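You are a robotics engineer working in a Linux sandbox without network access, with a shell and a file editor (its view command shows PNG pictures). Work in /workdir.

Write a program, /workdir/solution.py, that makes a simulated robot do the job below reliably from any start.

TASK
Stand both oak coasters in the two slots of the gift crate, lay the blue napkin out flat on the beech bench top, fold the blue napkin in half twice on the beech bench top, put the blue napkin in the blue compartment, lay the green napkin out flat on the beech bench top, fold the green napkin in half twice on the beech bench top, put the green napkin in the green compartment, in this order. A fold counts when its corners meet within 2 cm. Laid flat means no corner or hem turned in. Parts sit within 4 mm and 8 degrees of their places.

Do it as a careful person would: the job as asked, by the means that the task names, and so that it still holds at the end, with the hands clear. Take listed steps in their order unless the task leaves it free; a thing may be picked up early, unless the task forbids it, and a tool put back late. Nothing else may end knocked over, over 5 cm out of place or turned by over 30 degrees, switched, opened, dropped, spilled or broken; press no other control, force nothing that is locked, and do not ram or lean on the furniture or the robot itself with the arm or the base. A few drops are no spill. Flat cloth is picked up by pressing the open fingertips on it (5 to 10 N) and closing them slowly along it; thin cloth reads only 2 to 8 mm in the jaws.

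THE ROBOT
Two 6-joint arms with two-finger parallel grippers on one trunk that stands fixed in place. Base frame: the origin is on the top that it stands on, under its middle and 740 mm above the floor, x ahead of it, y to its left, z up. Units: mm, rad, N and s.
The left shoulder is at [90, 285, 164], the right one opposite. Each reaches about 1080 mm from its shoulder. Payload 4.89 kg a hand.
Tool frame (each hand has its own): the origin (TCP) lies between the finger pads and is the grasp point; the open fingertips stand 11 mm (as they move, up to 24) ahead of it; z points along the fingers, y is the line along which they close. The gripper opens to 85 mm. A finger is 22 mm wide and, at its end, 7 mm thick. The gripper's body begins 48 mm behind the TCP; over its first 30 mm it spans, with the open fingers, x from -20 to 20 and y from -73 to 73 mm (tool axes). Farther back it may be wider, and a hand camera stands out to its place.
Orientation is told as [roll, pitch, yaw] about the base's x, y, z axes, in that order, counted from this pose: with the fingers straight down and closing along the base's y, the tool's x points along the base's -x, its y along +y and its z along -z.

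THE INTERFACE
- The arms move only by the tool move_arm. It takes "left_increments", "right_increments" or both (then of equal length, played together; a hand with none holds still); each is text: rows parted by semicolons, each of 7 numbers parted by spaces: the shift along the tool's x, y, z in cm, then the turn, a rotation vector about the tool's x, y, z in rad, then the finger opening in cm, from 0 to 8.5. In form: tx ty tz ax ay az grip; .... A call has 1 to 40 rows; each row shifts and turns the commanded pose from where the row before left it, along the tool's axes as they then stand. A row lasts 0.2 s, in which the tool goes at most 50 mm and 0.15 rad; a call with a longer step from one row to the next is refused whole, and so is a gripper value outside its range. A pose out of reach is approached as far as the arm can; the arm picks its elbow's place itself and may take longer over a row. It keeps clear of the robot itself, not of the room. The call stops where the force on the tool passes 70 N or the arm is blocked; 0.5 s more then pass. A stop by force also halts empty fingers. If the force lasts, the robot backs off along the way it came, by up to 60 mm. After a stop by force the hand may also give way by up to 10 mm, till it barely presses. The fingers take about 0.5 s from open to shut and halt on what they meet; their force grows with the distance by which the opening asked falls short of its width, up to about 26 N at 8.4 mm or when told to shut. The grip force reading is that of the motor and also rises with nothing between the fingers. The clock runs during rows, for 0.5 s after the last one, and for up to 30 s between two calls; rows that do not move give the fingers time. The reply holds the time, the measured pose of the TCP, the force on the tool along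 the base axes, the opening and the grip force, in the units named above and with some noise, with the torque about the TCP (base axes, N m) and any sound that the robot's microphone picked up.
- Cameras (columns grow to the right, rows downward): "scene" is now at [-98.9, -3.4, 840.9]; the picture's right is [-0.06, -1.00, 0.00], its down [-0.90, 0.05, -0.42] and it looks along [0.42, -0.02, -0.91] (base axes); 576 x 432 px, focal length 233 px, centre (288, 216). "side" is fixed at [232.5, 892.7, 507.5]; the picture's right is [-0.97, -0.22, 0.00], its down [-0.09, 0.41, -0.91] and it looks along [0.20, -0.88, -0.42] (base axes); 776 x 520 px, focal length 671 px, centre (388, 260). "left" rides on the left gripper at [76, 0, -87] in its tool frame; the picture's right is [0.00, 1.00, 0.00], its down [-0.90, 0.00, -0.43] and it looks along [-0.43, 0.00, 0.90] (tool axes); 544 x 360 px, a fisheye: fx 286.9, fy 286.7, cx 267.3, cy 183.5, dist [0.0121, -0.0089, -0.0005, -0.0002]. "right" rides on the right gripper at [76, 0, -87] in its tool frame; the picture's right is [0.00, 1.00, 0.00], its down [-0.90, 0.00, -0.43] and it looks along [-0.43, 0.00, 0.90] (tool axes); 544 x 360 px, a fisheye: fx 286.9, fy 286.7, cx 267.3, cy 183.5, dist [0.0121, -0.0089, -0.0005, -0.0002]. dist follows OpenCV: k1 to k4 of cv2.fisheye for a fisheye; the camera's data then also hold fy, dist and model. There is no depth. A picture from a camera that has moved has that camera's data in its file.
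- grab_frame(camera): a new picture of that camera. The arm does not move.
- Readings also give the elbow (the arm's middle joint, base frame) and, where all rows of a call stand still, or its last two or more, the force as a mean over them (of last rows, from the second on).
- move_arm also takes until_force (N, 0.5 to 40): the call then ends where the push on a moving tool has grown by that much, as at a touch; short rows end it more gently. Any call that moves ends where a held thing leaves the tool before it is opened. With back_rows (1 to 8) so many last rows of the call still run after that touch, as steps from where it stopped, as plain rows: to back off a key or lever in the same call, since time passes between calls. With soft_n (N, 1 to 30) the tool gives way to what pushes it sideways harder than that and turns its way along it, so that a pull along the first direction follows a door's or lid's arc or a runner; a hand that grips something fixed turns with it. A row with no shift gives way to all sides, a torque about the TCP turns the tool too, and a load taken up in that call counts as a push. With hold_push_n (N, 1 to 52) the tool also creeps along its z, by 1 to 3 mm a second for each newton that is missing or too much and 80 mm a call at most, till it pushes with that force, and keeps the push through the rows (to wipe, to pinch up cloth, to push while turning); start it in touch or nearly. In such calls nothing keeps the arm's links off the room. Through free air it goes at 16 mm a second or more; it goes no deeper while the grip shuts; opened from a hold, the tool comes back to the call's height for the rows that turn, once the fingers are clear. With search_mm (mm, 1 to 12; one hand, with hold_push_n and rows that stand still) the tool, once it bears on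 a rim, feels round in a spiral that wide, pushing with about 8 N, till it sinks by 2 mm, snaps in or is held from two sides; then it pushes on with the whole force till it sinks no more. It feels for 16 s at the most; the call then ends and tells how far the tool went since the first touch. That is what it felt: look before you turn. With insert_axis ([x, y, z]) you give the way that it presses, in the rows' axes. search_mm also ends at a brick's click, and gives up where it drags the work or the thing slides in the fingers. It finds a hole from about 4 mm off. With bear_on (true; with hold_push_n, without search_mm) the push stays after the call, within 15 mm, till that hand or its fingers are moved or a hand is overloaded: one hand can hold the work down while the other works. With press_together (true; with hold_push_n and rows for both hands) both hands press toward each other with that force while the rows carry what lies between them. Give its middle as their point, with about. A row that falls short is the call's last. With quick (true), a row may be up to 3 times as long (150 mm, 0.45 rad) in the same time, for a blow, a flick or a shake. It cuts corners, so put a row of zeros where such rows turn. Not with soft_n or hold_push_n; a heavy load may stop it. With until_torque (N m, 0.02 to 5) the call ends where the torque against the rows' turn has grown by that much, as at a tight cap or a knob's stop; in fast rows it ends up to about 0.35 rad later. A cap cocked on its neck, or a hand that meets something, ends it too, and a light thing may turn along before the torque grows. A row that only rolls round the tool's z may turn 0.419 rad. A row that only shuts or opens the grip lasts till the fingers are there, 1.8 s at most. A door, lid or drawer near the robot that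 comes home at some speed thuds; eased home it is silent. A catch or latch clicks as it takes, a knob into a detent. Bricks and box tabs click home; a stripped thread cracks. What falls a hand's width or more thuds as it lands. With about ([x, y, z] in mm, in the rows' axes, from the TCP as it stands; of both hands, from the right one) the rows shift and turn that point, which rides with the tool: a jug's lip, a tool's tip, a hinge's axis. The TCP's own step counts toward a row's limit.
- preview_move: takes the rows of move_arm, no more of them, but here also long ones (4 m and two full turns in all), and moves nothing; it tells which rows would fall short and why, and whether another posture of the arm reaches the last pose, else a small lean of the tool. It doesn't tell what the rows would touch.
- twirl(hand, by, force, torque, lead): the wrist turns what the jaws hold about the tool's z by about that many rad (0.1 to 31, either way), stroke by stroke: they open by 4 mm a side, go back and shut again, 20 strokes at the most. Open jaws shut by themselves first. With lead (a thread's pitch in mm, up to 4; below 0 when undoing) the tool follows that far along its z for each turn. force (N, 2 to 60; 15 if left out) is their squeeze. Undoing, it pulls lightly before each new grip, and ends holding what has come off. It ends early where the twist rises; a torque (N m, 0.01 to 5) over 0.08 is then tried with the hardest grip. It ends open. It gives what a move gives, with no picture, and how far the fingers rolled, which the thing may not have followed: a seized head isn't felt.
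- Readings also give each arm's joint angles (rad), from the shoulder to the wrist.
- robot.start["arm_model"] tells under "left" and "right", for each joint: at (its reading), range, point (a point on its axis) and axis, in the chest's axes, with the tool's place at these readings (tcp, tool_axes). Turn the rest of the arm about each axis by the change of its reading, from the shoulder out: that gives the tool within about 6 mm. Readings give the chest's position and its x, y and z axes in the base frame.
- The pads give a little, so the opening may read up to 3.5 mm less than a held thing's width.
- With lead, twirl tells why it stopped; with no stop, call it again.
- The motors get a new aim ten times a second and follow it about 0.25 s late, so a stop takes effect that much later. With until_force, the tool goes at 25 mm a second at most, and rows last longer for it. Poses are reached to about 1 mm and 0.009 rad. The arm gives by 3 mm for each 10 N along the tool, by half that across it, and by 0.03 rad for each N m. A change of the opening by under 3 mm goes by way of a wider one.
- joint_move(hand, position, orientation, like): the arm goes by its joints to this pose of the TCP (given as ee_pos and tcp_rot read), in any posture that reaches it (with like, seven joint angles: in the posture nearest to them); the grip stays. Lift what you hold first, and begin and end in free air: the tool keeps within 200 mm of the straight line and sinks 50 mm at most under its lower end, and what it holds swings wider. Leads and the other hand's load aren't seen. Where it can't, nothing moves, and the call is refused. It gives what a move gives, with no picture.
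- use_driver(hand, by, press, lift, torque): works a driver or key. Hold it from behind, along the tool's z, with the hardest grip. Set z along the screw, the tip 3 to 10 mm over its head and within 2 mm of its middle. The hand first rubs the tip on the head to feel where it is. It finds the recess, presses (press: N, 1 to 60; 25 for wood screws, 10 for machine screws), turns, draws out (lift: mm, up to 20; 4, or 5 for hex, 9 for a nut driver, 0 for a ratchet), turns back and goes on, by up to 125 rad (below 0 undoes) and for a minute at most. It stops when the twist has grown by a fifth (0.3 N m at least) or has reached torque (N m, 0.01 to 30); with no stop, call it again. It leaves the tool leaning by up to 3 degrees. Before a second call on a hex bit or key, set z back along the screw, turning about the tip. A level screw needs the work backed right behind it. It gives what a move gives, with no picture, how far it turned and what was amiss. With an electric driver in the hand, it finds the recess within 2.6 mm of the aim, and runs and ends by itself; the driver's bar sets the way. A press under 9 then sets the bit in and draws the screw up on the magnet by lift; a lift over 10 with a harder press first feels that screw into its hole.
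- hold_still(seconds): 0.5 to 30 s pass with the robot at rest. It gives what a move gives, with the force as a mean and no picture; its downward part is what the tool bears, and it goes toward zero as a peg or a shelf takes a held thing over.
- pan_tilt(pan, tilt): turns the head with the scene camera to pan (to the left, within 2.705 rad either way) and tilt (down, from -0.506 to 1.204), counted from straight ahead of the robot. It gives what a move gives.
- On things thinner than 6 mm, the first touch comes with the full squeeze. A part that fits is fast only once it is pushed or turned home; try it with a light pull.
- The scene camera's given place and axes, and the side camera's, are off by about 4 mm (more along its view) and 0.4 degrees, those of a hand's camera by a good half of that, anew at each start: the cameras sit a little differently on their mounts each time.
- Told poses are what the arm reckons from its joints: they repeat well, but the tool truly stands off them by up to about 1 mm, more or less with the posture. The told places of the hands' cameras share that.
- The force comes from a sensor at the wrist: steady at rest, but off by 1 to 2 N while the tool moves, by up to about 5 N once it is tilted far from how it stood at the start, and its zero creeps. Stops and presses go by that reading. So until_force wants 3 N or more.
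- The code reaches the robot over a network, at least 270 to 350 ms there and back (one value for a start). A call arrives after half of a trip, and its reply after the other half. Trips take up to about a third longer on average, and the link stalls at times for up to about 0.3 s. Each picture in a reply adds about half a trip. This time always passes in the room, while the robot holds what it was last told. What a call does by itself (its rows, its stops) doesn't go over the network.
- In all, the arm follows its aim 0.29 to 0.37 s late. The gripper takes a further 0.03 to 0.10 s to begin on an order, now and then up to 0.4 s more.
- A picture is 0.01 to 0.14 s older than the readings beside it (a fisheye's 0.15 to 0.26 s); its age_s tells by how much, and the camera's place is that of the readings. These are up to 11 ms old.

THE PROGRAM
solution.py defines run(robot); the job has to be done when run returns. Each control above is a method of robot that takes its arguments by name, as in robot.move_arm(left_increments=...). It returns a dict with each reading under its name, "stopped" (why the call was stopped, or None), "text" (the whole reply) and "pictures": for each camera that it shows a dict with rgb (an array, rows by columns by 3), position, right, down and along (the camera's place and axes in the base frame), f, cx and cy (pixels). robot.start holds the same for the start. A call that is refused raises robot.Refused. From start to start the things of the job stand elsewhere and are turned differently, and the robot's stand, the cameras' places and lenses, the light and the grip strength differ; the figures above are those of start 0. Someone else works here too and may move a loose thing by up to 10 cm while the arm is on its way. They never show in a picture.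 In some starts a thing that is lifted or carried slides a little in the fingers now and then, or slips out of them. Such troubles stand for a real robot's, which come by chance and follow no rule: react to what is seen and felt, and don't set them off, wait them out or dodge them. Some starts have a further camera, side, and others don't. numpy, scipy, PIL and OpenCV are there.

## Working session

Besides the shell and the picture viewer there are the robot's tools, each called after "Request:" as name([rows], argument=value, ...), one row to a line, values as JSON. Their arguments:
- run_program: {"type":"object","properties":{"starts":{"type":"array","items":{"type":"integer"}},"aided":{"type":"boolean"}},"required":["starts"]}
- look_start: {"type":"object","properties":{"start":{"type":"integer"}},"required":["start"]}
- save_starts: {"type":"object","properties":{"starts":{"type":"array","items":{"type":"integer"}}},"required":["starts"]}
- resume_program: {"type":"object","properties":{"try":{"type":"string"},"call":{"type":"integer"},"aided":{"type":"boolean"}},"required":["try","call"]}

Start 0 reads:
t: 0.0
left_ee_pos: [559.3, 394.3, 317.4]
left_tcp_rot: [0.0, 0.0, 0.002]
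left_wrist_force: [0.0, 0.0, 0.0]
left_ft_torque: [0.0, 0.0, 0.0]
left_opening: 85.2
left_gripper_force: 0.1
left_joint angles: [-0.22, -0.023, 0.0, 1.669, 1.646, 1.571, -0.22]
left_elbow: [52.0, 411.0, 588.9]
right_ee_pos: [667.6, -213.3, 258.7]
right_tcp_rot: [0.0, 0.0, 0.0]
right_wrist_force: [0.0, 0.0, 0.0]
right_ft_torque: [0.0, 0.0, 0.0]
right_opening: 85.2
right_gripper_force: 0.1
right_joint angles: [0.117, 0.339, 0.0, 1.398, 1.735, 1.571, 0.117]
right_elbow: [199.1, -396.0, 565.1]
chest position: [0.1, -0.1, 164.0]
chest axes: [[1.0, 0.0004, 0.0], [-0.0004, 1.0, 0.0], [0.0, 0.0, 1.0]]
head pan, tilt: [-0.056, 1.134]
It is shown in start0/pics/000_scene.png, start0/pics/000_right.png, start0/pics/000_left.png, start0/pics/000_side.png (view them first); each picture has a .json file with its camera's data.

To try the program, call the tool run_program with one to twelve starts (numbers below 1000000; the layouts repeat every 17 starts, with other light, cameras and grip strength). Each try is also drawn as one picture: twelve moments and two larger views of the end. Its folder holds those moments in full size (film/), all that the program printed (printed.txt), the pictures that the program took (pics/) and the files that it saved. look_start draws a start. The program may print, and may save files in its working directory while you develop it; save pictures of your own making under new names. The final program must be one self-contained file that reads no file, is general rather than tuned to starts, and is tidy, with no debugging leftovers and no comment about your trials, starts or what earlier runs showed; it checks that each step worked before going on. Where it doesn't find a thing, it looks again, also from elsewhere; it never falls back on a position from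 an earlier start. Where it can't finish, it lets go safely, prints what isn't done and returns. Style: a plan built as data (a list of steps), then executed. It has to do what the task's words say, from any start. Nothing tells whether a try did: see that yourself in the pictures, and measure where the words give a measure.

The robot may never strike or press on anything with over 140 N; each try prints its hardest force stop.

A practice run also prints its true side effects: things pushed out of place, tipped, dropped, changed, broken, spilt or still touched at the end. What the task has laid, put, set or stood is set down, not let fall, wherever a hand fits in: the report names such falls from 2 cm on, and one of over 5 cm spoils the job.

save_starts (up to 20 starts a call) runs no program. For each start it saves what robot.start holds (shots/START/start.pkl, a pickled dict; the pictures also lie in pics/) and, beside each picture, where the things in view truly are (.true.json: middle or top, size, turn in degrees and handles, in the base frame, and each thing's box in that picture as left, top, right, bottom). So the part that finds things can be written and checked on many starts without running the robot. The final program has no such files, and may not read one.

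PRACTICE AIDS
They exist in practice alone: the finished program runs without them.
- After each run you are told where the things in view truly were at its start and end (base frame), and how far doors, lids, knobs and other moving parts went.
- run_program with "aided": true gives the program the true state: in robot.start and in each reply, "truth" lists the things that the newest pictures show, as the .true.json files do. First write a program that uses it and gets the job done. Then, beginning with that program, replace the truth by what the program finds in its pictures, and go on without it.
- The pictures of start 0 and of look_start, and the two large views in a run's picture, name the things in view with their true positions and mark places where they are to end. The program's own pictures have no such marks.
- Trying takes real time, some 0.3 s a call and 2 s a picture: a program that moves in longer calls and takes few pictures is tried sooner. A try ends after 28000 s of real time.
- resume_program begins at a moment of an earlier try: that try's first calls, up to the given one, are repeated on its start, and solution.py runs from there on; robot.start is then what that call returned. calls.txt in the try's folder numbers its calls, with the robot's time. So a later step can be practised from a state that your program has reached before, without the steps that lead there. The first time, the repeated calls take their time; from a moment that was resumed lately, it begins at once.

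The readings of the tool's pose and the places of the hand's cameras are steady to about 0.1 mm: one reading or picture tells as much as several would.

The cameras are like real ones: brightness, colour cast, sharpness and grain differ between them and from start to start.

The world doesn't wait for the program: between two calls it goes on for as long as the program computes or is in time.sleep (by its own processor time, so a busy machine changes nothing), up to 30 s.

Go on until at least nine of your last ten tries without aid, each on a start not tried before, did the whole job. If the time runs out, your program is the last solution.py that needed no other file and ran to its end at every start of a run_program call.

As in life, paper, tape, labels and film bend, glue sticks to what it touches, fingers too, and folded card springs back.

```bash
cd /workdir; ls -laR . | head -50; nproc; free -g; python3 -c "import sys, numpy, scipy, cv2, PIL; print(sys.version, numpy.__version__, scipy.__version__, cv2.__version__, PIL.__version__)"; for f in start0/pics/*.json; do echo $f; cat $f; echo; done
```

```text
.:
total 16
drwxr-xr-x  4 agent agent 4096 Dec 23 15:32 .
drwxr-xr-x 22 root  root  4096 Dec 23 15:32 ..
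drwxr-xr-x  2 agent agent 4096 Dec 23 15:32 pics
drwxr-xr-x  3 agent agent 4096 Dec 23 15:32 start0

./pics:
total 8
drwxr-xr-x 2 agent agent 4096 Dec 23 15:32 .
drwxr-xr-x 4 agent agent 4096 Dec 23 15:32 ..

./start0:
total 12
drwxr-xr-x 3 agent agent 4096 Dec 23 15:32 .
drwxr-xr-x 4 agent agent 4096 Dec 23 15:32 ..
drwxr-xr-x 2 agent agent 4096 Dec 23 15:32 pics

./start0/pics:
total 1512
drwxr-xr-x 2 agent agent   4096 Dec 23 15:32 .
drwxr-xr-x 3 agent agent   4096 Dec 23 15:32 ..
-rw-r--r-- 1 agent agent    270 Jan  1  1970 000_left.json
-rw-r--r-- 1 agent agent 257673 Jan  1  1970 000_left.png
-rw-r--r-- 1 agent agent    272 Jan  1  1970 000_right.json
-rw-r--r-- 1 agent agent 271723 Jan  1  1970 000_right.png
-rw-r--r-- 1 agent agent    195 Jan  1  1970 000_scene.json
-rw-r--r-- 1 agent agent 401424 Jan  1  1970 000_scene.png
-rw-r--r-- 1 agent agent    196 Jan  1  1970 000_side.json
-rw-r--r-- 1 agent agent 585329 Jan  1  1970 000_side.png
2
               total        used        free      shared  buff/cache   available
Mem:               3           0           3           0           0           3
Swap:              0           0           0
3.13.15 (main, Aug  5 2026, 12:25:43) [GCC 15.3.0] 2.3.5 1.16.1 4.12.0 12.3.0
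start0/pics/000_left.json
{"position": [483.8, 395.6, 404.6], "right": [-0.0016, 1.0, 0.0002], "down": [0.9028, 0.0013, 0.4299], "along": [0.4299, 0.0009, -0.9028], "f": 286.9, "cx": 267.3, "cy": 183.5, "fy": 286.7, "dist": [0.0121, -0.0089, -0.0005, -0.0002], "model": "fisheye", "age_s": 0.222}
start0/pics/000_right.json
{"position": [592.0, -211.5, 344.8], "right": [-0.0009, 1.0, -0.0001], "down": [0.9029, 0.0009, 0.4298], "along": [0.4298, 0.0004, -0.9029], "f": 286.9, "cx": 267.3, "cy": 183.5, "fy": 286.7, "dist": [0.0121, -0.0089, -0.0005, -0.0002], "model": "fisheye", "age_s": 0.222}
start0/pics/000_scene.json
{"position": [-98.9, -3.4, 840.9], "right": [-0.0553, -0.9985, 0.0], "down": [-0.9048, 0.0501, -0.4228], "along": [0.4222, -0.0234, -0.9062], "f": 233.0, "cx": 288.0, "cy": 216.0, "age_s": 0.041}
start0/pics/000_side.json
{"position": [232.5, 892.7, 507.5], "right": [-0.9747, -0.2235, 0.0], "down": [-0.0938, 0.4089, -0.9077], "along": [0.2029, -0.8848, -0.4196], "f": 671.1, "cx": 388.0, "cy": 260.0, "age_s": 0.091}
```

View /workdir/start0/pics/000_scene.png

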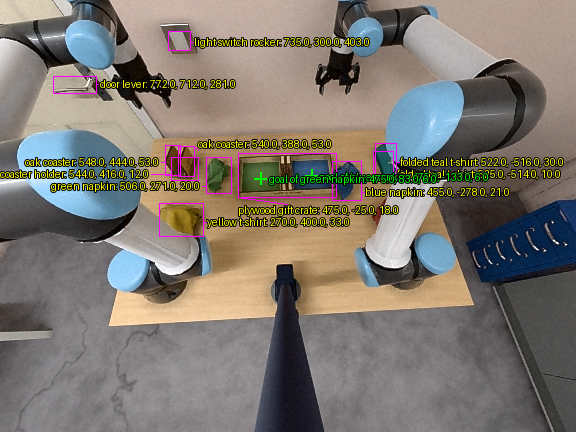

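View /workdir/start0/pics/000_side.png

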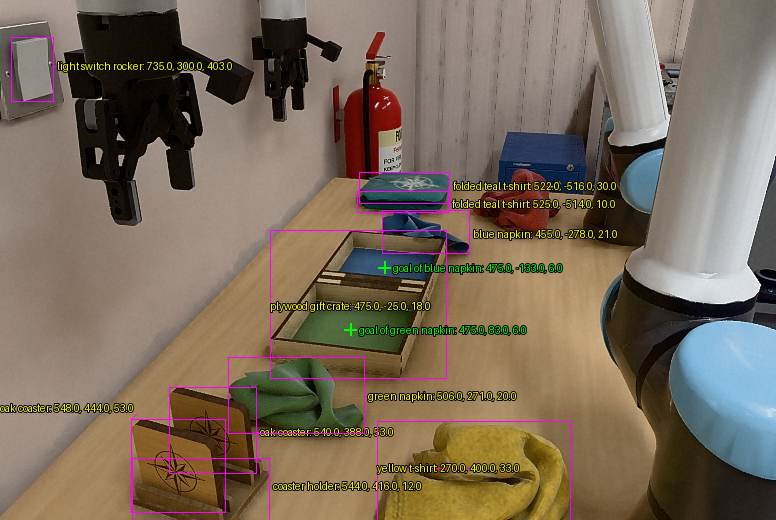

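View /workdir/start0/pics/000_left.png

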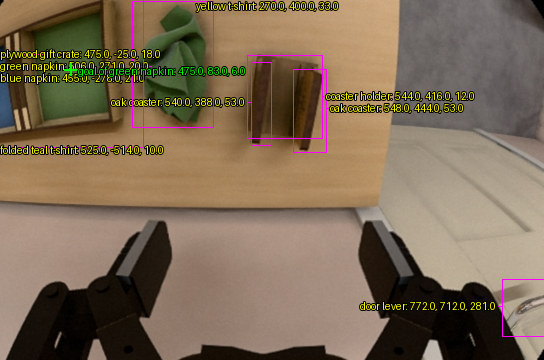

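View /workdir/start0/pics/000_right.png

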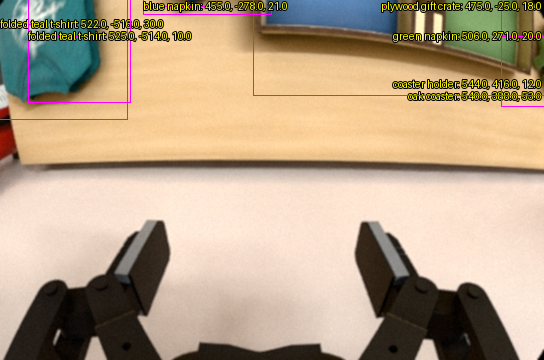

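Request:
save_starts(starts=[0,1,2,3,4,5,6,7,8,9,10,11,12,13,14,15,16])

```text
shots/0: start.pkl, pics/000_scene.true.json, pics/000_right.true.json, pics/000_left.true.json, pics/000_side.true.json
shots/1: start.pkl, pics/000_scene.true.json, pics/000_right.true.json, pics/000_left.true.json, pics/000_side.true.json
shots/2: start.pkl, pics/000_scene.true.json, pics/000_right.true.json, pics/000_left.true.json, pics/000_side.true.json
shots/3: start.pkl, pics/000_scene.true.json, pics/000_right.true.json, pics/000_left.true.json, pics/000_side.true.json
shots/4: start.pkl, pics/000_scene.true.json, pics/000_right.true.json, pics/000_left.true.json, pics/000_side.true.json
shots/5: start.pkl, pics/000_scene.true.json, pics/000_right.true.json, pics/000_left.true.json, pics/000_side.true.json
shots/6: start.pkl, pics/000_scene.true.json, pics/000_right.true.json, pics/000_left.true.json, pics/000_side.true.json
shots/7: start.pkl, pics/000_scene.true.json, pics/000_right.true.json, pics/000_left.true.json, pics/000_side.true.json
shots/8: start.pkl, pics/000_scene.true.json, pics/000_right.true.json, pics/000_left.true.json, pics/000_side.true.json
shots/9: start.pkl, pics/000_scene.true.json, pics/000_right.true.json, pics/000_left.true.json, pics/000_side.true.json
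shots/10: start.pkl, pics/000_scene.true.json, pics/000_right.true.json, pics/000_left.true.json, pics/000_side.true.json
shots/11: start.pkl, pics/000_scene.true.json, pics/000_right.true.json, pics/000_left.true.json, pics/000_side.true.json
shots/12: start.pkl, pics/000_scene.true.json, pics/000_right.true.json, pics/000_left.true.json, pics/000_side.true.json
shots/13: start.pkl, pics/000_scene.true.json, pics/000_right.true.json, pics/000_left.true.json, pics/000_side.true.json
shots/14: start.pkl, pics/000_scene.true.json, pics/000_right.true.json, pics/000_left.true.json, pics/000_side.true.json
shots/15: start.pkl, pics/000_scene.true.json, pics/000_right.true.json, pics/000_left.true.json, pics/000_side.true.json
shots/16: start.pkl, pics/000_scene.true.json, pics/000_right.true.json, pics/000_left.true.json, pics/000_side.true.json
```

```bash
cd /workdir; ls shots/0 shots/0/pics; cat shots/0/pics/000_scene.true.json; echo; python3 -c "
import pickle
d=pickle.load(open('shots/0/start.pkl','rb'))
for k,v in d.items():
    if k=='pictures':
        for c,p in v.items(): print(c,{a:(b if a!='rgb' else b.shape) for a,b in p.items()})
    else: print(k,':',v)
"
```

```text
shots/0:
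pics
start.pkl

shots/0/pics:
000_left.json
000_left.png
000_left.true.json
000_right.json
000_right.png
000_right.true.json
000_scene.json
000_scene.png
000_scene.true.json
000_side.json
000_side.png
000_side.true.json
{"time_s": 0.0, "things": [{"name": "oak coaster", "centre": [540.0, 388.0, 53.0], "size": [90.0, 10.0, 90.0], "yaw": -8.0, "tilt": 0, "foot_top_z": [8.0, 98.0], "box": [178, 146, 194, 176]}, {"name": "oak coaster", "centre": [548.0, 444.0, 53.0], "size": [90.0, 10.0, 90.0], "yaw": -8.0, "tilt": 0, "foot_top_z": [8.0, 98.0], "box": [165, 145, 180, 175]}, {"name": "blue napkin", "centre": [455.0, -278.0, 21.0], "corners": [[345.0, -252.0, 14.0], [473.0, -346.0, 1.0], [529.0, -297.0, 2.0], [415.0, -211.0, 41.0]], "top_z": 60.0, "own_corners": [[453.0, -302.0, 1.0], [529.0, -297.0, 2.0], [520.0, -264.0, 9.0], [360.0, -245.0, 1.0]], "lies_open": 0.23, "box": [332, 161, 361, 200]}, {"name": "beech bench top", "top": [325.0, -25.0, 0.0], "size": [1210.0, 790.0], "yaw": -90.0}, {"name": "blue compartment", "top": [475.0, -133.0, 6.0], "size": [168.0, 168.0], "yaw": 0.0}, {"name": "green napkin", "centre": [506.0, 271.0, 20.0], "corners": [[409.0, 275.0, 13.0], [538.0, 217.0, 3.0], [576.0, 297.0, 19.0], [429.0, 299.0, 17.0]], "top_z": 62.0, "own_corners": [[511.0, 256.0, 1.0], [576.0, 297.0, 19.0], [560.0, 266.0, 42.0], [428.0, 247.0, 6.0]], "lies_open": 0.19, "box": [206, 157, 231, 193]}, {"name": "green compartment", "top": [475.0, 83.0, 6.0], "size": [168.0, 168.0], "yaw": 0.0}, {"name": "light switch rocker", "centre": [735.0, 300.0, 403.0], "handles": [[736.0, 300.0, 383.0]], "moves": "turns", "axis": [0.0, -1.0, 0.0], "pivot": [737.0, 300.0, 403.0], "now": 7.0, "shut_open": [-7.0, 7.0], "box": [168, 31, 190, 50]}, {"name": "coaster holder", "centre": [544.0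, 416.0, 12.0], "size": [110.0, 84.0, 24.0], "yaw": -8.0, "tilt": 0, "foot_top_z": [0.0, 24.0], "box": [171, 157, 198, 180]}, {"name": "plywood gift crate", "centre": [475.0, -25.0, 18.0], "size": [180.0, 396.0, 36.0], "yaw": 0.0, "tilt": 0, "foot_top_z": [0.0, 36.0], "box": [238, 153, 336, 197]}, {"name": "door lever", "centre": [772.0, 712.0, 281.0], "handles": [[694.0, 742.0, 282.0]], "moves": "turns", "axis": [-1.0, 0.0, 0.0], "pivot": [752.0, 672.0, 280.0], "now": -0.0, "shut_open": [0.0, 40.0], "box": [53, 76, 96, 93]}, {"name": "folded teal t-shirt", "centre": [522.0, -516.0, 30.0], "size": [180.0, 199.0, 20.0], "yaw": -89.0, "tilt": 0, "foot_top_z": [20.0, 41.0], "box": [375, 143, 396, 179]}, {"name": "yellow t-shirt", "centre": [270.0, 400.0, 33.0], "corners": [[188.0, 345.0, 9.0], [338.0, 332.0, 17.0], [363.0, 461.0, 14.0], [272.0, 492.0, 12.0]], "top_z": 107.0, "own_corners": [[306.0, 487.0, 2.0], [178.0, 386.0, 2.0], [253.0, 363.0, 1.0], [357.0, 439.0, 1.0]], "lies_open": 0.21, "neck": [317.0, 330.0, 10.0], "box": [159, 203, 203, 236]}, {"name": "folded teal t-shirt", "centre": [525.0, -514.0, 10.0], "size": [180.0, 199.0, 20.0], "yaw": -91.0, "tilt": 0, "foot_top_z": [-2.0, 22.0], "box": [373, 151, 393, 181]}]}
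stopped : None
text : t: 0.0
left_ee_pos: [559.3, 394.3, 317.4]
left_tcp_rot: [0.0, 0.0, 0.002]
left_wrist_force: [0.0, 0.0, 0.0]
left_ft_torque: [0.0, 0.0, 0.0]
left_opening: 85.2
left_gripper_force: 0.1
left_joint angles: [-0.22, -0.023, 0.0, 1.669, 1.646, 1.571, -0.22]
left_elbow: [52.0, 411.0, 588.9]
right_ee_pos: [667.6, -213.3, 258.7]
right_tcp_rot: [0.0, 0.0, 0.0]
right_wrist_force: [0.0, 0.0, 0.0]
right_ft_torque: [0.0, 0.0, 0.0]
right_opening: 85.2
right_gripper_force: 0.1
right_joint angles: [0.117, 0.339, 0.0, 1.398, 1.735, 1.571, 0.117]
right_elbow: [199.1, -396.0, 565.1]
chest position: [0.1, -0.1, 164.0]
chest axes: [[1.0, 0.0004, 0.0], [-0.0004, 1.0, 0.0], [0.0, 0.0, 1.0]]
head pan, tilt: [-0.056, 1.134]
t : 0.0
left_ee_pos : [559.3, 394.3, 317.4]
left_tcp_rot : [0.0, 0.0, 0.002]
left_wrist_force : [0.0, 0.0, 0.0]
left_ft_torque : [0.0, 0.0, 0.0]
left_opening : 85.2
left_gripper_force : 0.1
left_joint angles : [-0.22, -0.023, 0.0, 1.669, 1.646, 1.571, -0.22]
left_elbow : [52.0, 411.0, 588.9]
right_ee_pos : [667.6, -213.3, 258.7]
right_tcp_rot : [0.0, 0.0, 0.0]
right_wrist_force : [0.0, 0.0, 0.0]
right_ft_torque : [0.0, 0.0, 0.0]
right_opening : 85.2
right_gripper_force : 0.1
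right_joint angles : [0.117, 0.339, 0.0, 1.398, 1.735, 1.571, 0.117]
right_elbow : [199.1, -396.0, 565.1]
chest position : [0.1, -0.1, 164.0]
chest axes : [[1.0, 0.0004, 0.0], [-0.0004, 1.0, 0.0], [0.0, 0.0, 1.0]]
head pan, tilt : [-0.056, 1.134]
scene {'position': array([-98.9,  -3.4, 840.9]), 'right': array([-0.0553, -0.9985,  0.    ]), 'down': array([-0.9048,  0.0501, -0.4228]), 'along': array([ 0.4222, -0.0234, -0.9062]), 'f': 233.0, 'cx': 288.0, 'cy': 216.0, 'age_s': 0.041, 'rgb': (432, 576, 3)}
right {'position': array([ 592. , -211.5,  344.8]), 'right': array([-9.e-04,  1.e+00, -1.e-04]), 'down': array([9.029e-01, 9.000e-04, 4.298e-01]), 'along': array([ 4.298e-01,  4.000e-04, -9.029e-01]), 'f': 286.9, 'cx': 267.3, 'cy': 183.5, 'fy': 286.7, 'dist': array([ 0.0121, -0.0089, -0.0005, -0.0002]), 'model': 'fisheye', 'age_s': 0.222, 'rgb': (360, 544, 3)}
left {'position': array([483.8, 395.6, 404.6]), 'right': array([-1.6e-03,  1.0e+00,  2.0e-04]), 'down': array([0.9028, 0.0013, 0.4299]), 'along': array([ 4.299e-01,  9.000e-04, -9.028e-01]), 'f': 286.9, 'cx': 267.3, 'cy': 183.5, 'fy': 286.7, 'dist': array([ 0.0121, -0.0089, -0.0005, -0.0002]), 'model': 'fisheye', 'age_s': 0.222, 'rgb': (360, 544, 3)}
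side {'position': array([232.5, 892.7, 507.5]), 'right': array([-0.9747, -0.2235,  0.    ]), 'down': array([-0.0938,  0.4089, -0.9077]), 'along': array([ 0.2029, -0.8848, -0.4196]), 'f': 671.1, 'cx': 388.0, 'cy': 260.0, 'age_s': 0.091, 'rgb': (520, 776, 3)}
arm_model : {'left': {'at': [-0.21974, -0.02182, 0.0, 1.66784, 1.64619, 1.57027, -0.21904], 'range': [[-2.96706, 2.96706], [-1.65806, 1.95477], [0.0, 0.0], [0.03491, 2.86234], [-1.15192, 4.76475], [-2.96706, 2.96706], [-3.05433, 3.05433]], 'point': [[60.0, 420.0, 0.0], [90.1, 285.3, 0.0], [90.1, 285.3, 0.0], [52.5, 411.1, 424.9], [434.0, 496.4, 395.5], [461.6, 372.4, 395.5], [559.3, 394.2, 295.5]], 'axis': [[0.0, 0.0, -1.0], [-0.218, 0.9759, 0.0], [0.0, 0.0, 0.0], [-0.218, 0.9759, 0.0], [0.218, -0.9759, 0.0], [0.9759, 0.218, 0.0003], [-0.0004, 0.0004, 1.0]], 'slides': [False, False, False, False, False, False, False], 'tcp': [559.3, 394.1, 153.5], 'tool_axes': [[-1.0, -0.0007, -0.0004], [-0.0007, 1.0, -0.0004], [0.0004, -0.0004, -1.0]]}, 'right': {'at': [0.11729, 0.33772, 0.0, 1.39749, 1.73538, 1.57149, 0.11746], 'range': [[-2.96706, 2.96706], [-1.65806, 1.95477], [0.0, 0.0], [0.03491, 2.86234], [-1.15192, 4.76475], [-2.96706, 2.96706], [-3.05433, 3.05433]], 'point': [[60.0, -420.0, 0.0], [43.8, -282.9, 0.0], [43.8, -282.9, 0.0], [199.0, -396.6, 401.0], [583.1, -351.3, 336.9], [568.2, -225.2, 336.9], [667.6, -213.5, 236.9]], 'axis': [[0.0, 0.0, 1.0], [-0.1171, 0.9931, 0.0], [0.0, 0.0, 0.0], [-0.1171, 0.9931, 0.0], [0.1171, -0.9931, 0.0], [-0.9931, -0.1171, -0.0001], [0.0002, -0.0007, -1.0]], 'slides': [False, False, False, False, False, False, False], 'tcp': [667.6, -213.6, 94.8], 'tool_axes': [[-1.0, 0.0, -0.0002], [0.0, 1.0, -0.0007], [0.0002, -0.0007, -1.0]]}}
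```

```bash
cd /workdir; mkdir -p tools view; cat > tools/summ.py <<'E'
import json,pickle,glob,sys
for s in map(int,sys.argv[1:]):
    d=pickle.load(open(f'shots/{s}/start.pkl','rb'))
    things={}
    for f in sorted(glob.glob(f'shots/{s}/pics/*.true.json')):
        for t in json.load(open(f))['things']:
            t=dict(t); t.pop('box',None)
            things[(t['name'],str(t.get('centre',t.get('top'))))]=t
    print('==',s,list(d['pictures']),d['left_ee_pos'],d['right_ee_pos'],d['chest position'],d['head pan, tilt'])
    for k,t in sorted(things.items()):
        if 'switch' in k[0] or 'door' in k[0]: continue
        print('   ',t['name'],t.get('centre',t.get('top')),t.get('size',''),t.get('yaw',''),t.get('lies_open',''),t.get('top_z',''))
E
python3 tools/summ.py $(seq 0 16)
python3 - <<'E'
from PIL import Image
for a,name in ((range(0,9),'A'),(range(9,17),'B')):
    W=Image.new('RGB',(3*640,3*400))
    for i,s in enumerate(a):
        im=Image.open(f'shots/{s}/pics/000_scene.png').crop((128,110,448,310)).resize((640,400),Image.LANCZOS)
        W.paste(im,((i%3)*640,(i//3)*400))
    W.save(f'view/scenes{name}.png')
E
```

```text
== 0 ['scene', 'right', 'left', 'side'] [559.3, 394.3, 317.4] [667.6, -213.3, 258.7] [0.1, -0.1, 164.0] [-0.056, 1.134]
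    beech bench top [325.0, -25.0, 0.0] [1210.0, 790.0] -90.0  
    blue compartment [475.0, -133.0, 6.0] [168.0, 168.0] 0.0  
    blue napkin [455.0, -278.0, 21.0]   0.23 60.0
    coaster holder [544.0, 416.0, 12.0] [110.0, 84.0, 24.0] -8.0  
    folded teal t-shirt [522.0, -516.0, 30.0] [180.0, 199.0, 20.0] -89.0  
    folded teal t-shirt [525.0, -514.0, 10.0] [180.0, 199.0, 20.0] -91.0  
    green compartment [475.0, 83.0, 6.0] [168.0, 168.0] 0.0  
    green napkin [506.0, 271.0, 20.0]   0.19 62.0
    oak coaster [540.0, 388.0, 53.0] [90.0, 10.0, 90.0] -8.0  
    oak coaster [548.0, 444.0, 53.0] [90.0, 10.0, 90.0] -8.0  
    plywood gift crate [475.0, -25.0, 18.0] [180.0, 396.0, 36.0] 0.0  
    yellow t-shirt [270.0, 400.0, 33.0]   0.21 107.0
== 1 ['scene', 'right', 'left', 'side'] [577.9, 353.3, 304.3] [535.6, -166.7, 263.8] [-0.1, -0.0, 163.9] [-0.059, 1.141]
    beech bench top [325.0, -25.0, 0.0] [1210.0, 790.0] -90.0  
    blue compartment [475.0, -133.0, 6.0] [168.0, 168.0] 0.0  
    blue napkin [455.0, -279.0, 21.0]   0.23 60.0
    coaster holder [528.0, 453.0, 12.0] [110.0, 84.0, 24.0] -33.0  
    folded teal t-shirt [522.0, -516.0, 30.0] [180.0, 199.0, 20.0] -90.0  
    folded teal t-shirt [525.0, -514.0, 10.0] [180.0, 199.0, 20.0] -91.0  
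    green compartment [475.0, 83.0, 6.0] [168.0, 168.0] 0.0  
    green napkin [490.0, 257.0, 15.0]   0.35 55.0
    oak coaster [513.0, 430.0, 53.0] [90.0, 10.0, 90.0] -33.0  
    oak coaster [543.0, 476.0, 53.0] [90.0, 10.0, 90.0] -33.0  
    plywood gift crate [475.0, -25.0, 18.0] [180.0, 396.0, 36.0] 0.0  
    yellow t-shirt [271.0, 400.0, 33.0]   0.21 107.0
== 2 ['scene', 'right', 'left', 'side'] [644.5, 333.0, 249.8] [520.2, -210.1, 328.1] [0.2, -0.0, 164.1] [-0.028, 1.11]
    beech bench top [325.0, -25.0, 0.0] [1210.0, 790.0] -90.0  
    blue compartment [475.0, -133.0, 6.0] [168.0, 168.0] 0.0  
    blue napkin [455.0, -279.0, 21.0]   0.23 60.0
    coaster holder [625.0, 408.0, 12.0] [110.0, 84.0, 24.0] 27.0  
    folded teal t-shirt [522.0, -516.0, 30.0] [180.0, 199.0, 20.0] -90.0  
    folded teal t-shirt [525.0, -514.0, 10.0] [180.0, 199.0, 20.0] -91.0  
    green compartment [475.0, 83.0, 6.0] [168.0, 168.0] 0.0  
    green napkin [486.0, 285.0, 21.0]   0.19 70.0
    oak coaster [612.0, 433.0, 53.0] [90.0, 10.0, 90.0] 27.0  
    oak coaster [637.0, 383.0, 53.0] [90.0, 10.0, 90.0] 27.0  
    plywood gift crate [475.0, -25.0, 18.0] [180.0, 396.0, 36.0] 0.0  
    yellow t-shirt [271.0, 400.0, 33.0]   0.21 107.0
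== 3 ['scene', 'right', 'left', 'side'] [544.8, 132.9, 320.7] [661.1, -379.2, 280.3] [0.1, -0.1, 164.0] [-0.278, 1.201]
    beech bench top [325.0, -125.0, 0.0] [1210.0, 790.0] -90.0  
    blue compartment [475.0, -233.0, 6.0] [168.0, 168.0] 0.0  
    blue napkin [455.0, -378.0, 21.0]   0.23 60.0
    coaster holder [485.0, 366.0, 12.0] [110.0, 84.0, 24.0] -27.0  
    folded teal t-shirt [522.0, -616.0, 30.0] [180.0, 199.0, 20.0] -89.0  
    folded teal t-shirt [525.0, -614.0, 10.0] [180.0, 199.0, 20.0] -91.0  
    green compartment [475.0, -17.0, 6.0] [168.0, 168.0] 0.0  
    green napkin [488.0, 168.0, 20.0]   0.21 62.0
    oak coaster [473.0, 341.0, 53.0] [90.0, 10.0, 90.0] -27.0  
    oak coaster [498.0, 391.0, 53.0] [90.0, 10.0, 90.0] -27.0  
    plywood gift crate [475.0, -125.0, 18.0] [180.0, 396.0, 36.0] 0.0  
    yellow t-shirt [270.0, 300.0, 33.0]   0.21 107.0
== 4 ['scene', 'right', 'left', 'side'] [554.9, 313.5, 315.7] [640.6, -170.1, 279.7] [0.2, -0.2, 163.9] [-0.049, 1.157]
    beech bench top [325.0, -25.0, 0.0] [1210.0, 790.0] -90.0  
    blue compartment [475.0, -133.0, 6.0] [168.0, 168.0] 0.0  
    blue napkin [455.0, -278.0, 21.0]   0.23 60.0
    coaster holder [471.0, 451.0, 12.0] [110.0, 84.0, 24.0] -15.0  
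    folded teal t-shirt [522.0, -516.0, 30.0] [180.0, 199.0, 20.0] -89.0  
    green compartment [475.0, 83.0, 6.0] [168.0, 168.0] 0.0  
    green napkin [470.0, 259.0, 15.0]   0.31 50.0
    oak coaster [464.0, 424.0, 53.0] [90.0, 10.0, 90.0] -15.0  
    oak coaster [478.0, 478.0, 53.0] [90.0, 10.0, 90.0] -15.0  
    plywood gift crate [475.0, -25.0, 18.0] [180.0, 396.0, 36.0] 0.0  
    yellow t-shirt [270.0, 400.0, 33.0]   0.21 107.0
== 5 ['scene', 'right', 'left', 'side'] [293.4, 739.7, 346.2] [557.2, -65.2, 287.8] [-0.0, 0.1, 164.0] [0.079, 1.155]
    beech bench top [325.0, 25.0, 0.0] [1210.0, 790.0] -90.0  
    blue compartment [475.0, -83.0, 6.0] [168.0, 168.0] 0.0  
    blue napkin [455.0, -229.0, 21.0]   0.23 60.0
    green compartment [475.0, 133.0, 6.0] [168.0, 168.0] 0.0  
    green napkin [491.0, 287.0, 16.0]   0.29 55.0
    oak coaster [466.0, 464.0, 53.0] [90.0, 10.0, 90.0] -16.0  
    oak coaster [481.0, 518.0, 53.0] [90.0, 10.0, 90.0] -16.0  
    plywood gift crate [475.0, 25.0, 18.0] [180.0, 396.0, 36.0] 0.0  
    yellow t-shirt [270.0, 451.0, 33.0]   0.21 102.0
== 6 ['scene', 'right', 'left', 'side'] [327.3, 720.9, 264.6] [589.2, -187.5, 319.7] [-0.1, -0.1, 164.0] [-0.07, 1.148]
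    beech bench top [325.0, -25.0, 0.0] [1210.0, 790.0] -90.0  
    blue compartment [475.0, -133.0, 6.0] [168.0, 168.0] 0.0  
    blue napkin [455.0, -279.0, 21.0]   0.23 60.0
    coaster holder [481.0, 486.0, 12.0] [110.0, 84.0, 24.0] 24.0  
    folded teal t-shirt [522.0, -516.0, 30.0] [180.0, 199.0, 20.0] -90.0  
    green compartment [475.0, 83.0, 6.0] [168.0, 168.0] 0.0  
    green napkin [494.0, 255.0, 18.0]   0.18 51.0
    oak coaster [469.0, 512.0, 53.0] [90.0, 10.0, 90.0] 24.0  
    oak coaster [492.0, 460.0, 53.0] [90.0, 10.0, 90.0] 24.0  
    plywood gift crate [475.0, -25.0, 18.0] [180.0, 396.0, 36.0] 0.0  
    yellow t-shirt [269.0, 402.0, 32.0]   0.21 96.0
== 7 ['scene', 'right', 'left', 'side'] [610.8, 288.5, 248.2] [598.2, -248.9, 311.6] [-0.1, -0.0, 164.2] [-0.052, 1.148]
    beech bench top [325.0, -25.0, 0.0] [1210.0, 790.0] -90.0  
    blue compartment [475.0, -133.0, 6.0] [168.0, 168.0] 0.0  
    blue napkin [455.0, -279.0, 21.0]   0.23 60.0
    coaster holder [608.0, 372.0, 12.0] [110.0, 84.0, 24.0] -2.0  
    folded teal t-shirt [522.0, -516.0, 30.0] [180.0, 199.0, 20.0] -90.0  
    folded teal t-shirt [525.0, -514.0, 10.0] [180.0, 199.0, 20.0] -91.0  
    green compartment [475.0, 83.0, 6.0] [168.0, 168.0] 0.0  
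    green napkin [478.0, 249.0, 13.0]   0.39 49.0
    oak coaster [607.0, 344.0, 53.0] [90.0, 10.0, 90.0] -2.0  
    oak coaster [609.0, 400.0, 53.0] [90.0, 10.0, 90.0] -2.0  
    plywood gift crate [475.0, -25.0, 18.0] [180.0, 396.0, 36.0] 0.0  
    yellow t-shirt [271.0, 400.0, 33.0]   0.21 107.0
== 8 ['scene', 'right', 'left', 'side'] [549.7, 112.4, 341.9] [533.9, -378.9, 244.4] [-0.1, 0.0, 164.0] [-0.216, 1.201]
    beech bench top [325.0, -125.0, 0.0] [1210.0, 790.0] -90.0  
    blue compartment [475.0, -233.0, 6.0] [168.0, 168.0] 0.0  
    blue napkin [455.0, -378.0, 21.0]   0.23 60.0
    coaster holder [510.0, 335.0, 12.0] [110.0, 84.0, 24.0] 0.0  
    folded teal t-shirt [522.0, -616.0, 30.0] [180.0, 199.0, 20.0] -89.0  
    folded teal t-shirt [525.0, -614.0, 10.0] [180.0, 199.0, 20.0] -91.0  
    green compartment [475.0, -17.0, 6.0] [168.0, 168.0] 0.0  
    green napkin [479.0, 170.0, 22.0]   0.17 51.0
    oak coaster [510.0, 307.0, 53.0] [90.0, 10.0, 90.0] 0.0  
    oak coaster [510.0, 363.0, 53.0] [90.0, 10.0, 90.0] 0.0  
    plywood gift crate [475.0, -125.0, 18.0] [180.0, 396.0, 36.0] 0.0  
    red t-shirt [270.0, -551.0, 34.0]   0.21 107.0
== 9 ['scene', 'right', 'left', 'side'] [570.3, 262.8, 290.7] [597.7, -124.8, 306.6] [0.1, 0.0, 164.0] [-0.037, 1.14]
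    beech bench top [325.0, -25.0, 0.0] [1210.0, 790.0] -90.0  
    blue compartment [475.0, -133.0, 6.0] [168.0, 168.0] 0.0  
    blue napkin [455.0, -278.0, 21.0]   0.23 60.0
    coaster holder [470.0, 410.0, 12.0] [110.0, 84.0, 24.0] -5.0  
    green compartment [475.0, 83.0, 6.0] [168.0, 168.0] 0.0  
    green napkin [489.0, 275.0, 16.0]   0.31 57.0
    oak coaster [468.0, 382.0, 53.0] [90.0, 10.0, 90.0] -5.0  
    oak coaster [472.0, 438.0, 53.0] [90.0, 10.0, 90.0] -5.0  
    plywood gift crate [475.0, -25.0, 18.0] [180.0, 396.0, 36.0] 0.0  
    yellow t-shirt [270.0, 400.0, 33.0]   0.21 107.0
== 10 ['scene', 'right', 'left', 'side'] [544.4, 136.4, 275.6] [508.3, -238.6, 299.6] [-0.0, 0.0, 164.0] [-0.272, 1.194]
    beech bench top [325.0, -125.0, 0.0] [1210.0, 790.0] -90.0  
    blue compartment [475.0, -233.0, 6.0] [168.0, 168.0] 0.0  
    blue napkin [455.0, -379.0, 21.0]   0.23 60.0
    coaster holder [596.0, 344.0, 12.0] [110.0, 84.0, 24.0] -8.0  
    green compartment [475.0, -17.0, 6.0] [168.0, 168.0] 0.0  
    green napkin [494.0, 185.0, 22.0]   0.22 57.0
    oak coaster [592.0, 317.0, 53.0] [90.0, 10.0, 90.0] -8.0  
    oak coaster [600.0, 372.0, 53.0] [90.0, 10.0, 90.0] -8.0  
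    plywood gift crate [475.0, -125.0, 18.0] [180.0, 396.0, 36.0] 0.0  
    yellow t-shirt [271.0, 300.0, 33.0]   0.21 107.0
== 11 ['scene', 'right', 'left', 'side'] [472.1, 372.5, 337.4] [548.4, -118.5, 289.6] [-0.0, 0.0, 163.7] [0.03, 1.143]
    beech bench top [325.0, 25.0, 0.0] [1210.0, 790.0] -90.0  
    blue compartment [475.0, -83.0, 6.0] [168.0, 168.0] 0.0  
    blue napkin [455.0, -228.0, 21.0]   0.23 60.0
    coaster holder [550.0, 507.0, 12.0] [110.0, 84.0, 24.0] -30.0  
    folded teal t-shirt [522.0, -466.0, 30.0] [180.0, 199.0, 20.0] -89.0  
    folded teal t-shirt [525.0, -464.0, 10.0] [180.0, 199.0, 20.0] -91.0  
    green compartment [475.0, 133.0, 6.0] [168.0, 168.0] 0.0  
    green napkin [494.0, 305.0, 18.0]   0.29 56.0
    oak coaster [536.0, 483.0, 53.0] [90.0, 10.0, 90.0] -30.0  
    oak coaster [564.0, 531.0, 53.0] [90.0, 10.0, 90.0] -30.0  
    plywood gift crate [475.0, 25.0, 18.0] [180.0, 396.0, 36.0] 0.0  
    yellow t-shirt [270.0, 450.0, 33.0]   0.21 107.0
== 12 ['scene', 'right', 'left', 'side'] [427.2, 571.9, 350.5] [601.4, -390.3, 304.7] [0.1, -0.0, 164.1] [-0.29, 1.201]
    beech bench top [325.0, -125.0, 0.0] [1210.0, 790.0] -90.0  
    blue compartment [475.0, -233.0, 6.0] [168.0, 168.0] 0.0  
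    blue napkin [455.0, -378.0, 21.0]   0.23 60.0
    coaster holder [455.0, 364.0, 12.0] [110.0, 84.0, 24.0] 4.0  
    folded teal t-shirt [522.0, -616.0, 30.0] [180.0, 199.0, 20.0] -89.0  
    folded teal t-shirt [525.0, -614.0, 10.0] [180.0, 199.0, 20.0] -91.0  
    green compartment [475.0, -17.0, 6.0] [168.0, 168.0] 0.0  
    green napkin [457.0, 177.0, 19.0]   0.2 58.0
    oak coaster [453.0, 392.0, 53.0] [90.0, 10.0, 90.0] 4.0  
    oak coaster [457.0, 336.0, 53.0] [90.0, 10.0, 90.0] 4.0  
    plywood gift crate [475.0, -125.0, 18.0] [180.0, 396.0, 36.0] 0.0  
    yellow t-shirt [270.0, 300.0, 33.0]   0.21 107.0
== 13 ['scene', 'right', 'left', 'side'] [550.4, 107.1, 329.1] [609.9, -386.8, 269.6] [-0.0, 0.1, 164.0] [-0.267, 1.201]
    beech bench top [325.0, -125.0, 0.0] [1210.0, 790.0] -90.0  
    blue compartment [475.0, -233.0, 6.0] [168.0, 168.0] 0.0  
    blue napkin [455.0, -378.0, 21.0]   0.23 60.0
    coaster holder [582.0, 347.0, 12.0] [110.0, 84.0, 24.0] 32.0  
    folded teal t-shirt [522.0, -616.0, 30.0] [180.0, 199.0, 20.0] -89.0  
    folded teal t-shirt [525.0, -614.0, 10.0] [180.0, 199.0, 20.0] -91.0  
    green compartment [475.0, -17.0, 6.0] [168.0, 168.0] 0.0  
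    green napkin [484.0, 157.0, 19.0]   0.24 52.0
    oak coaster [567.0, 371.0, 53.0] [90.0, 10.0, 90.0] 32.0  
    oak coaster [596.0, 324.0, 53.0] [90.0, 10.0, 90.0] 32.0  
    plywood gift crate [475.0, -125.0, 18.0] [180.0, 396.0, 36.0] 0.0  
    red t-shirt [270.0, -551.0, 34.0]   0.21 107.0
== 14 ['scene', 'right', 'left', 'side'] [468.3, 309.1, 335.7] [583.7, -195.8, 305.1] [-0.0, -0.1, 164.0] [-0.07, 1.162]
    beech bench top [325.0, -25.0, 0.0] [1210.0, 790.0] -90.0  
    blue compartment [475.0, -133.0, 6.0] [168.0, 168.0] 0.0  
    blue napkin [455.0, -279.0, 21.0]   0.23 60.0
    coaster holder [508.0, 469.0, 12.0] [110.0, 84.0, 24.0] -13.0  
    folded teal t-shirt [522.0, -516.0, 30.0] [180.0, 199.0, 20.0] -90.0  
    folded teal t-shirt [525.0, -514.0, 10.0] [180.0, 199.0, 20.0] -91.0  
    green compartment [475.0, 83.0, 6.0] [168.0, 168.0] 0.0  
    green napkin [502.0, 255.0, 17.0]   0.21 59.0
    oak coaster [501.0, 441.0, 53.0] [90.0, 10.0, 90.0] -13.0  
    oak coaster [514.0, 496.0, 53.0] [90.0, 10.0, 90.0] -13.0  
    plywood gift crate [475.0, -25.0, 18.0] [180.0, 396.0, 36.0] 0.0  
    yellow t-shirt [271.0, 400.0, 33.0]   0.21 107.0
== 15 ['scene', 'right', 'left', 'side'] [460.4, 414.8, 289.6] [466.9, -87.0, 344.4] [0.1, -0.0, 164.0] [0.077, 1.145]
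    beech bench top [325.0, 25.0, 0.0] [1210.0, 790.0] -90.0  
    blue compartment [475.0, -83.0, 6.0] [168.0, 168.0] 0.0  
    blue napkin [455.0, -229.0, 21.0]   0.23 60.0
    coaster holder [432.0, 543.0, 12.0] [110.0, 84.0, 24.0] 6.0  
    green compartment [475.0, 133.0, 6.0] [168.0, 168.0] 0.0  
    green napkin [485.0, 292.0, 19.0]   0.2 61.0
    oak coaster [429.0, 571.0, 53.0] [90.0, 10.0, 90.0] 6.0  
    oak coaster [435.0, 515.0, 53.0] [90.0, 10.0, 90.0] 6.0  
    plywood gift crate [475.0, 25.0, 18.0] [180.0, 396.0, 36.0] 0.0  
    yellow t-shirt [271.0, 450.0, 33.0]   0.21 107.0
== 16 ['scene', 'right', 'left', 'side'] [549.9, 112.8, 278.5] [628.7, -297.9, 252.5] [0.1, 0.0, 164.0] [-0.278, 1.147]
    beech bench top [325.0, -125.0, 0.0] [1210.0, 790.0] -90.0  
    blue compartment [475.0, -233.0, 6.0] [168.0, 168.0] 0.0  
    blue napkin [455.0, -378.0, 21.0]   0.23 60.0
    coaster holder [524.0, 370.0, 12.0] [110.0, 84.0, 24.0] -32.0  
    folded teal t-shirt [522.0, -616.0, 30.0] [180.0, 199.0, 20.0] -89.0  
    folded teal t-shirt [525.0, -614.0, 10.0] [180.0, 199.0, 20.0] -91.0  
    green compartment [475.0, -17.0, 6.0] [168.0, 168.0] 0.0  
    green napkin [505.0, 160.0, 17.0]   0.25 63.0
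    oak coaster [509.0, 346.0, 53.0] [90.0, 10.0, 90.0] -32.0  
    oak coaster [539.0, 394.0, 53.0] [90.0, 10.0, 90.0] -32.0  
    plywood gift crate [475.0, -125.0, 18.0] [180.0, 396.0, 36.0] 0.0  
    yellow t-shirt [270.0, 300.0, 33.0]   0.21 107.0
```

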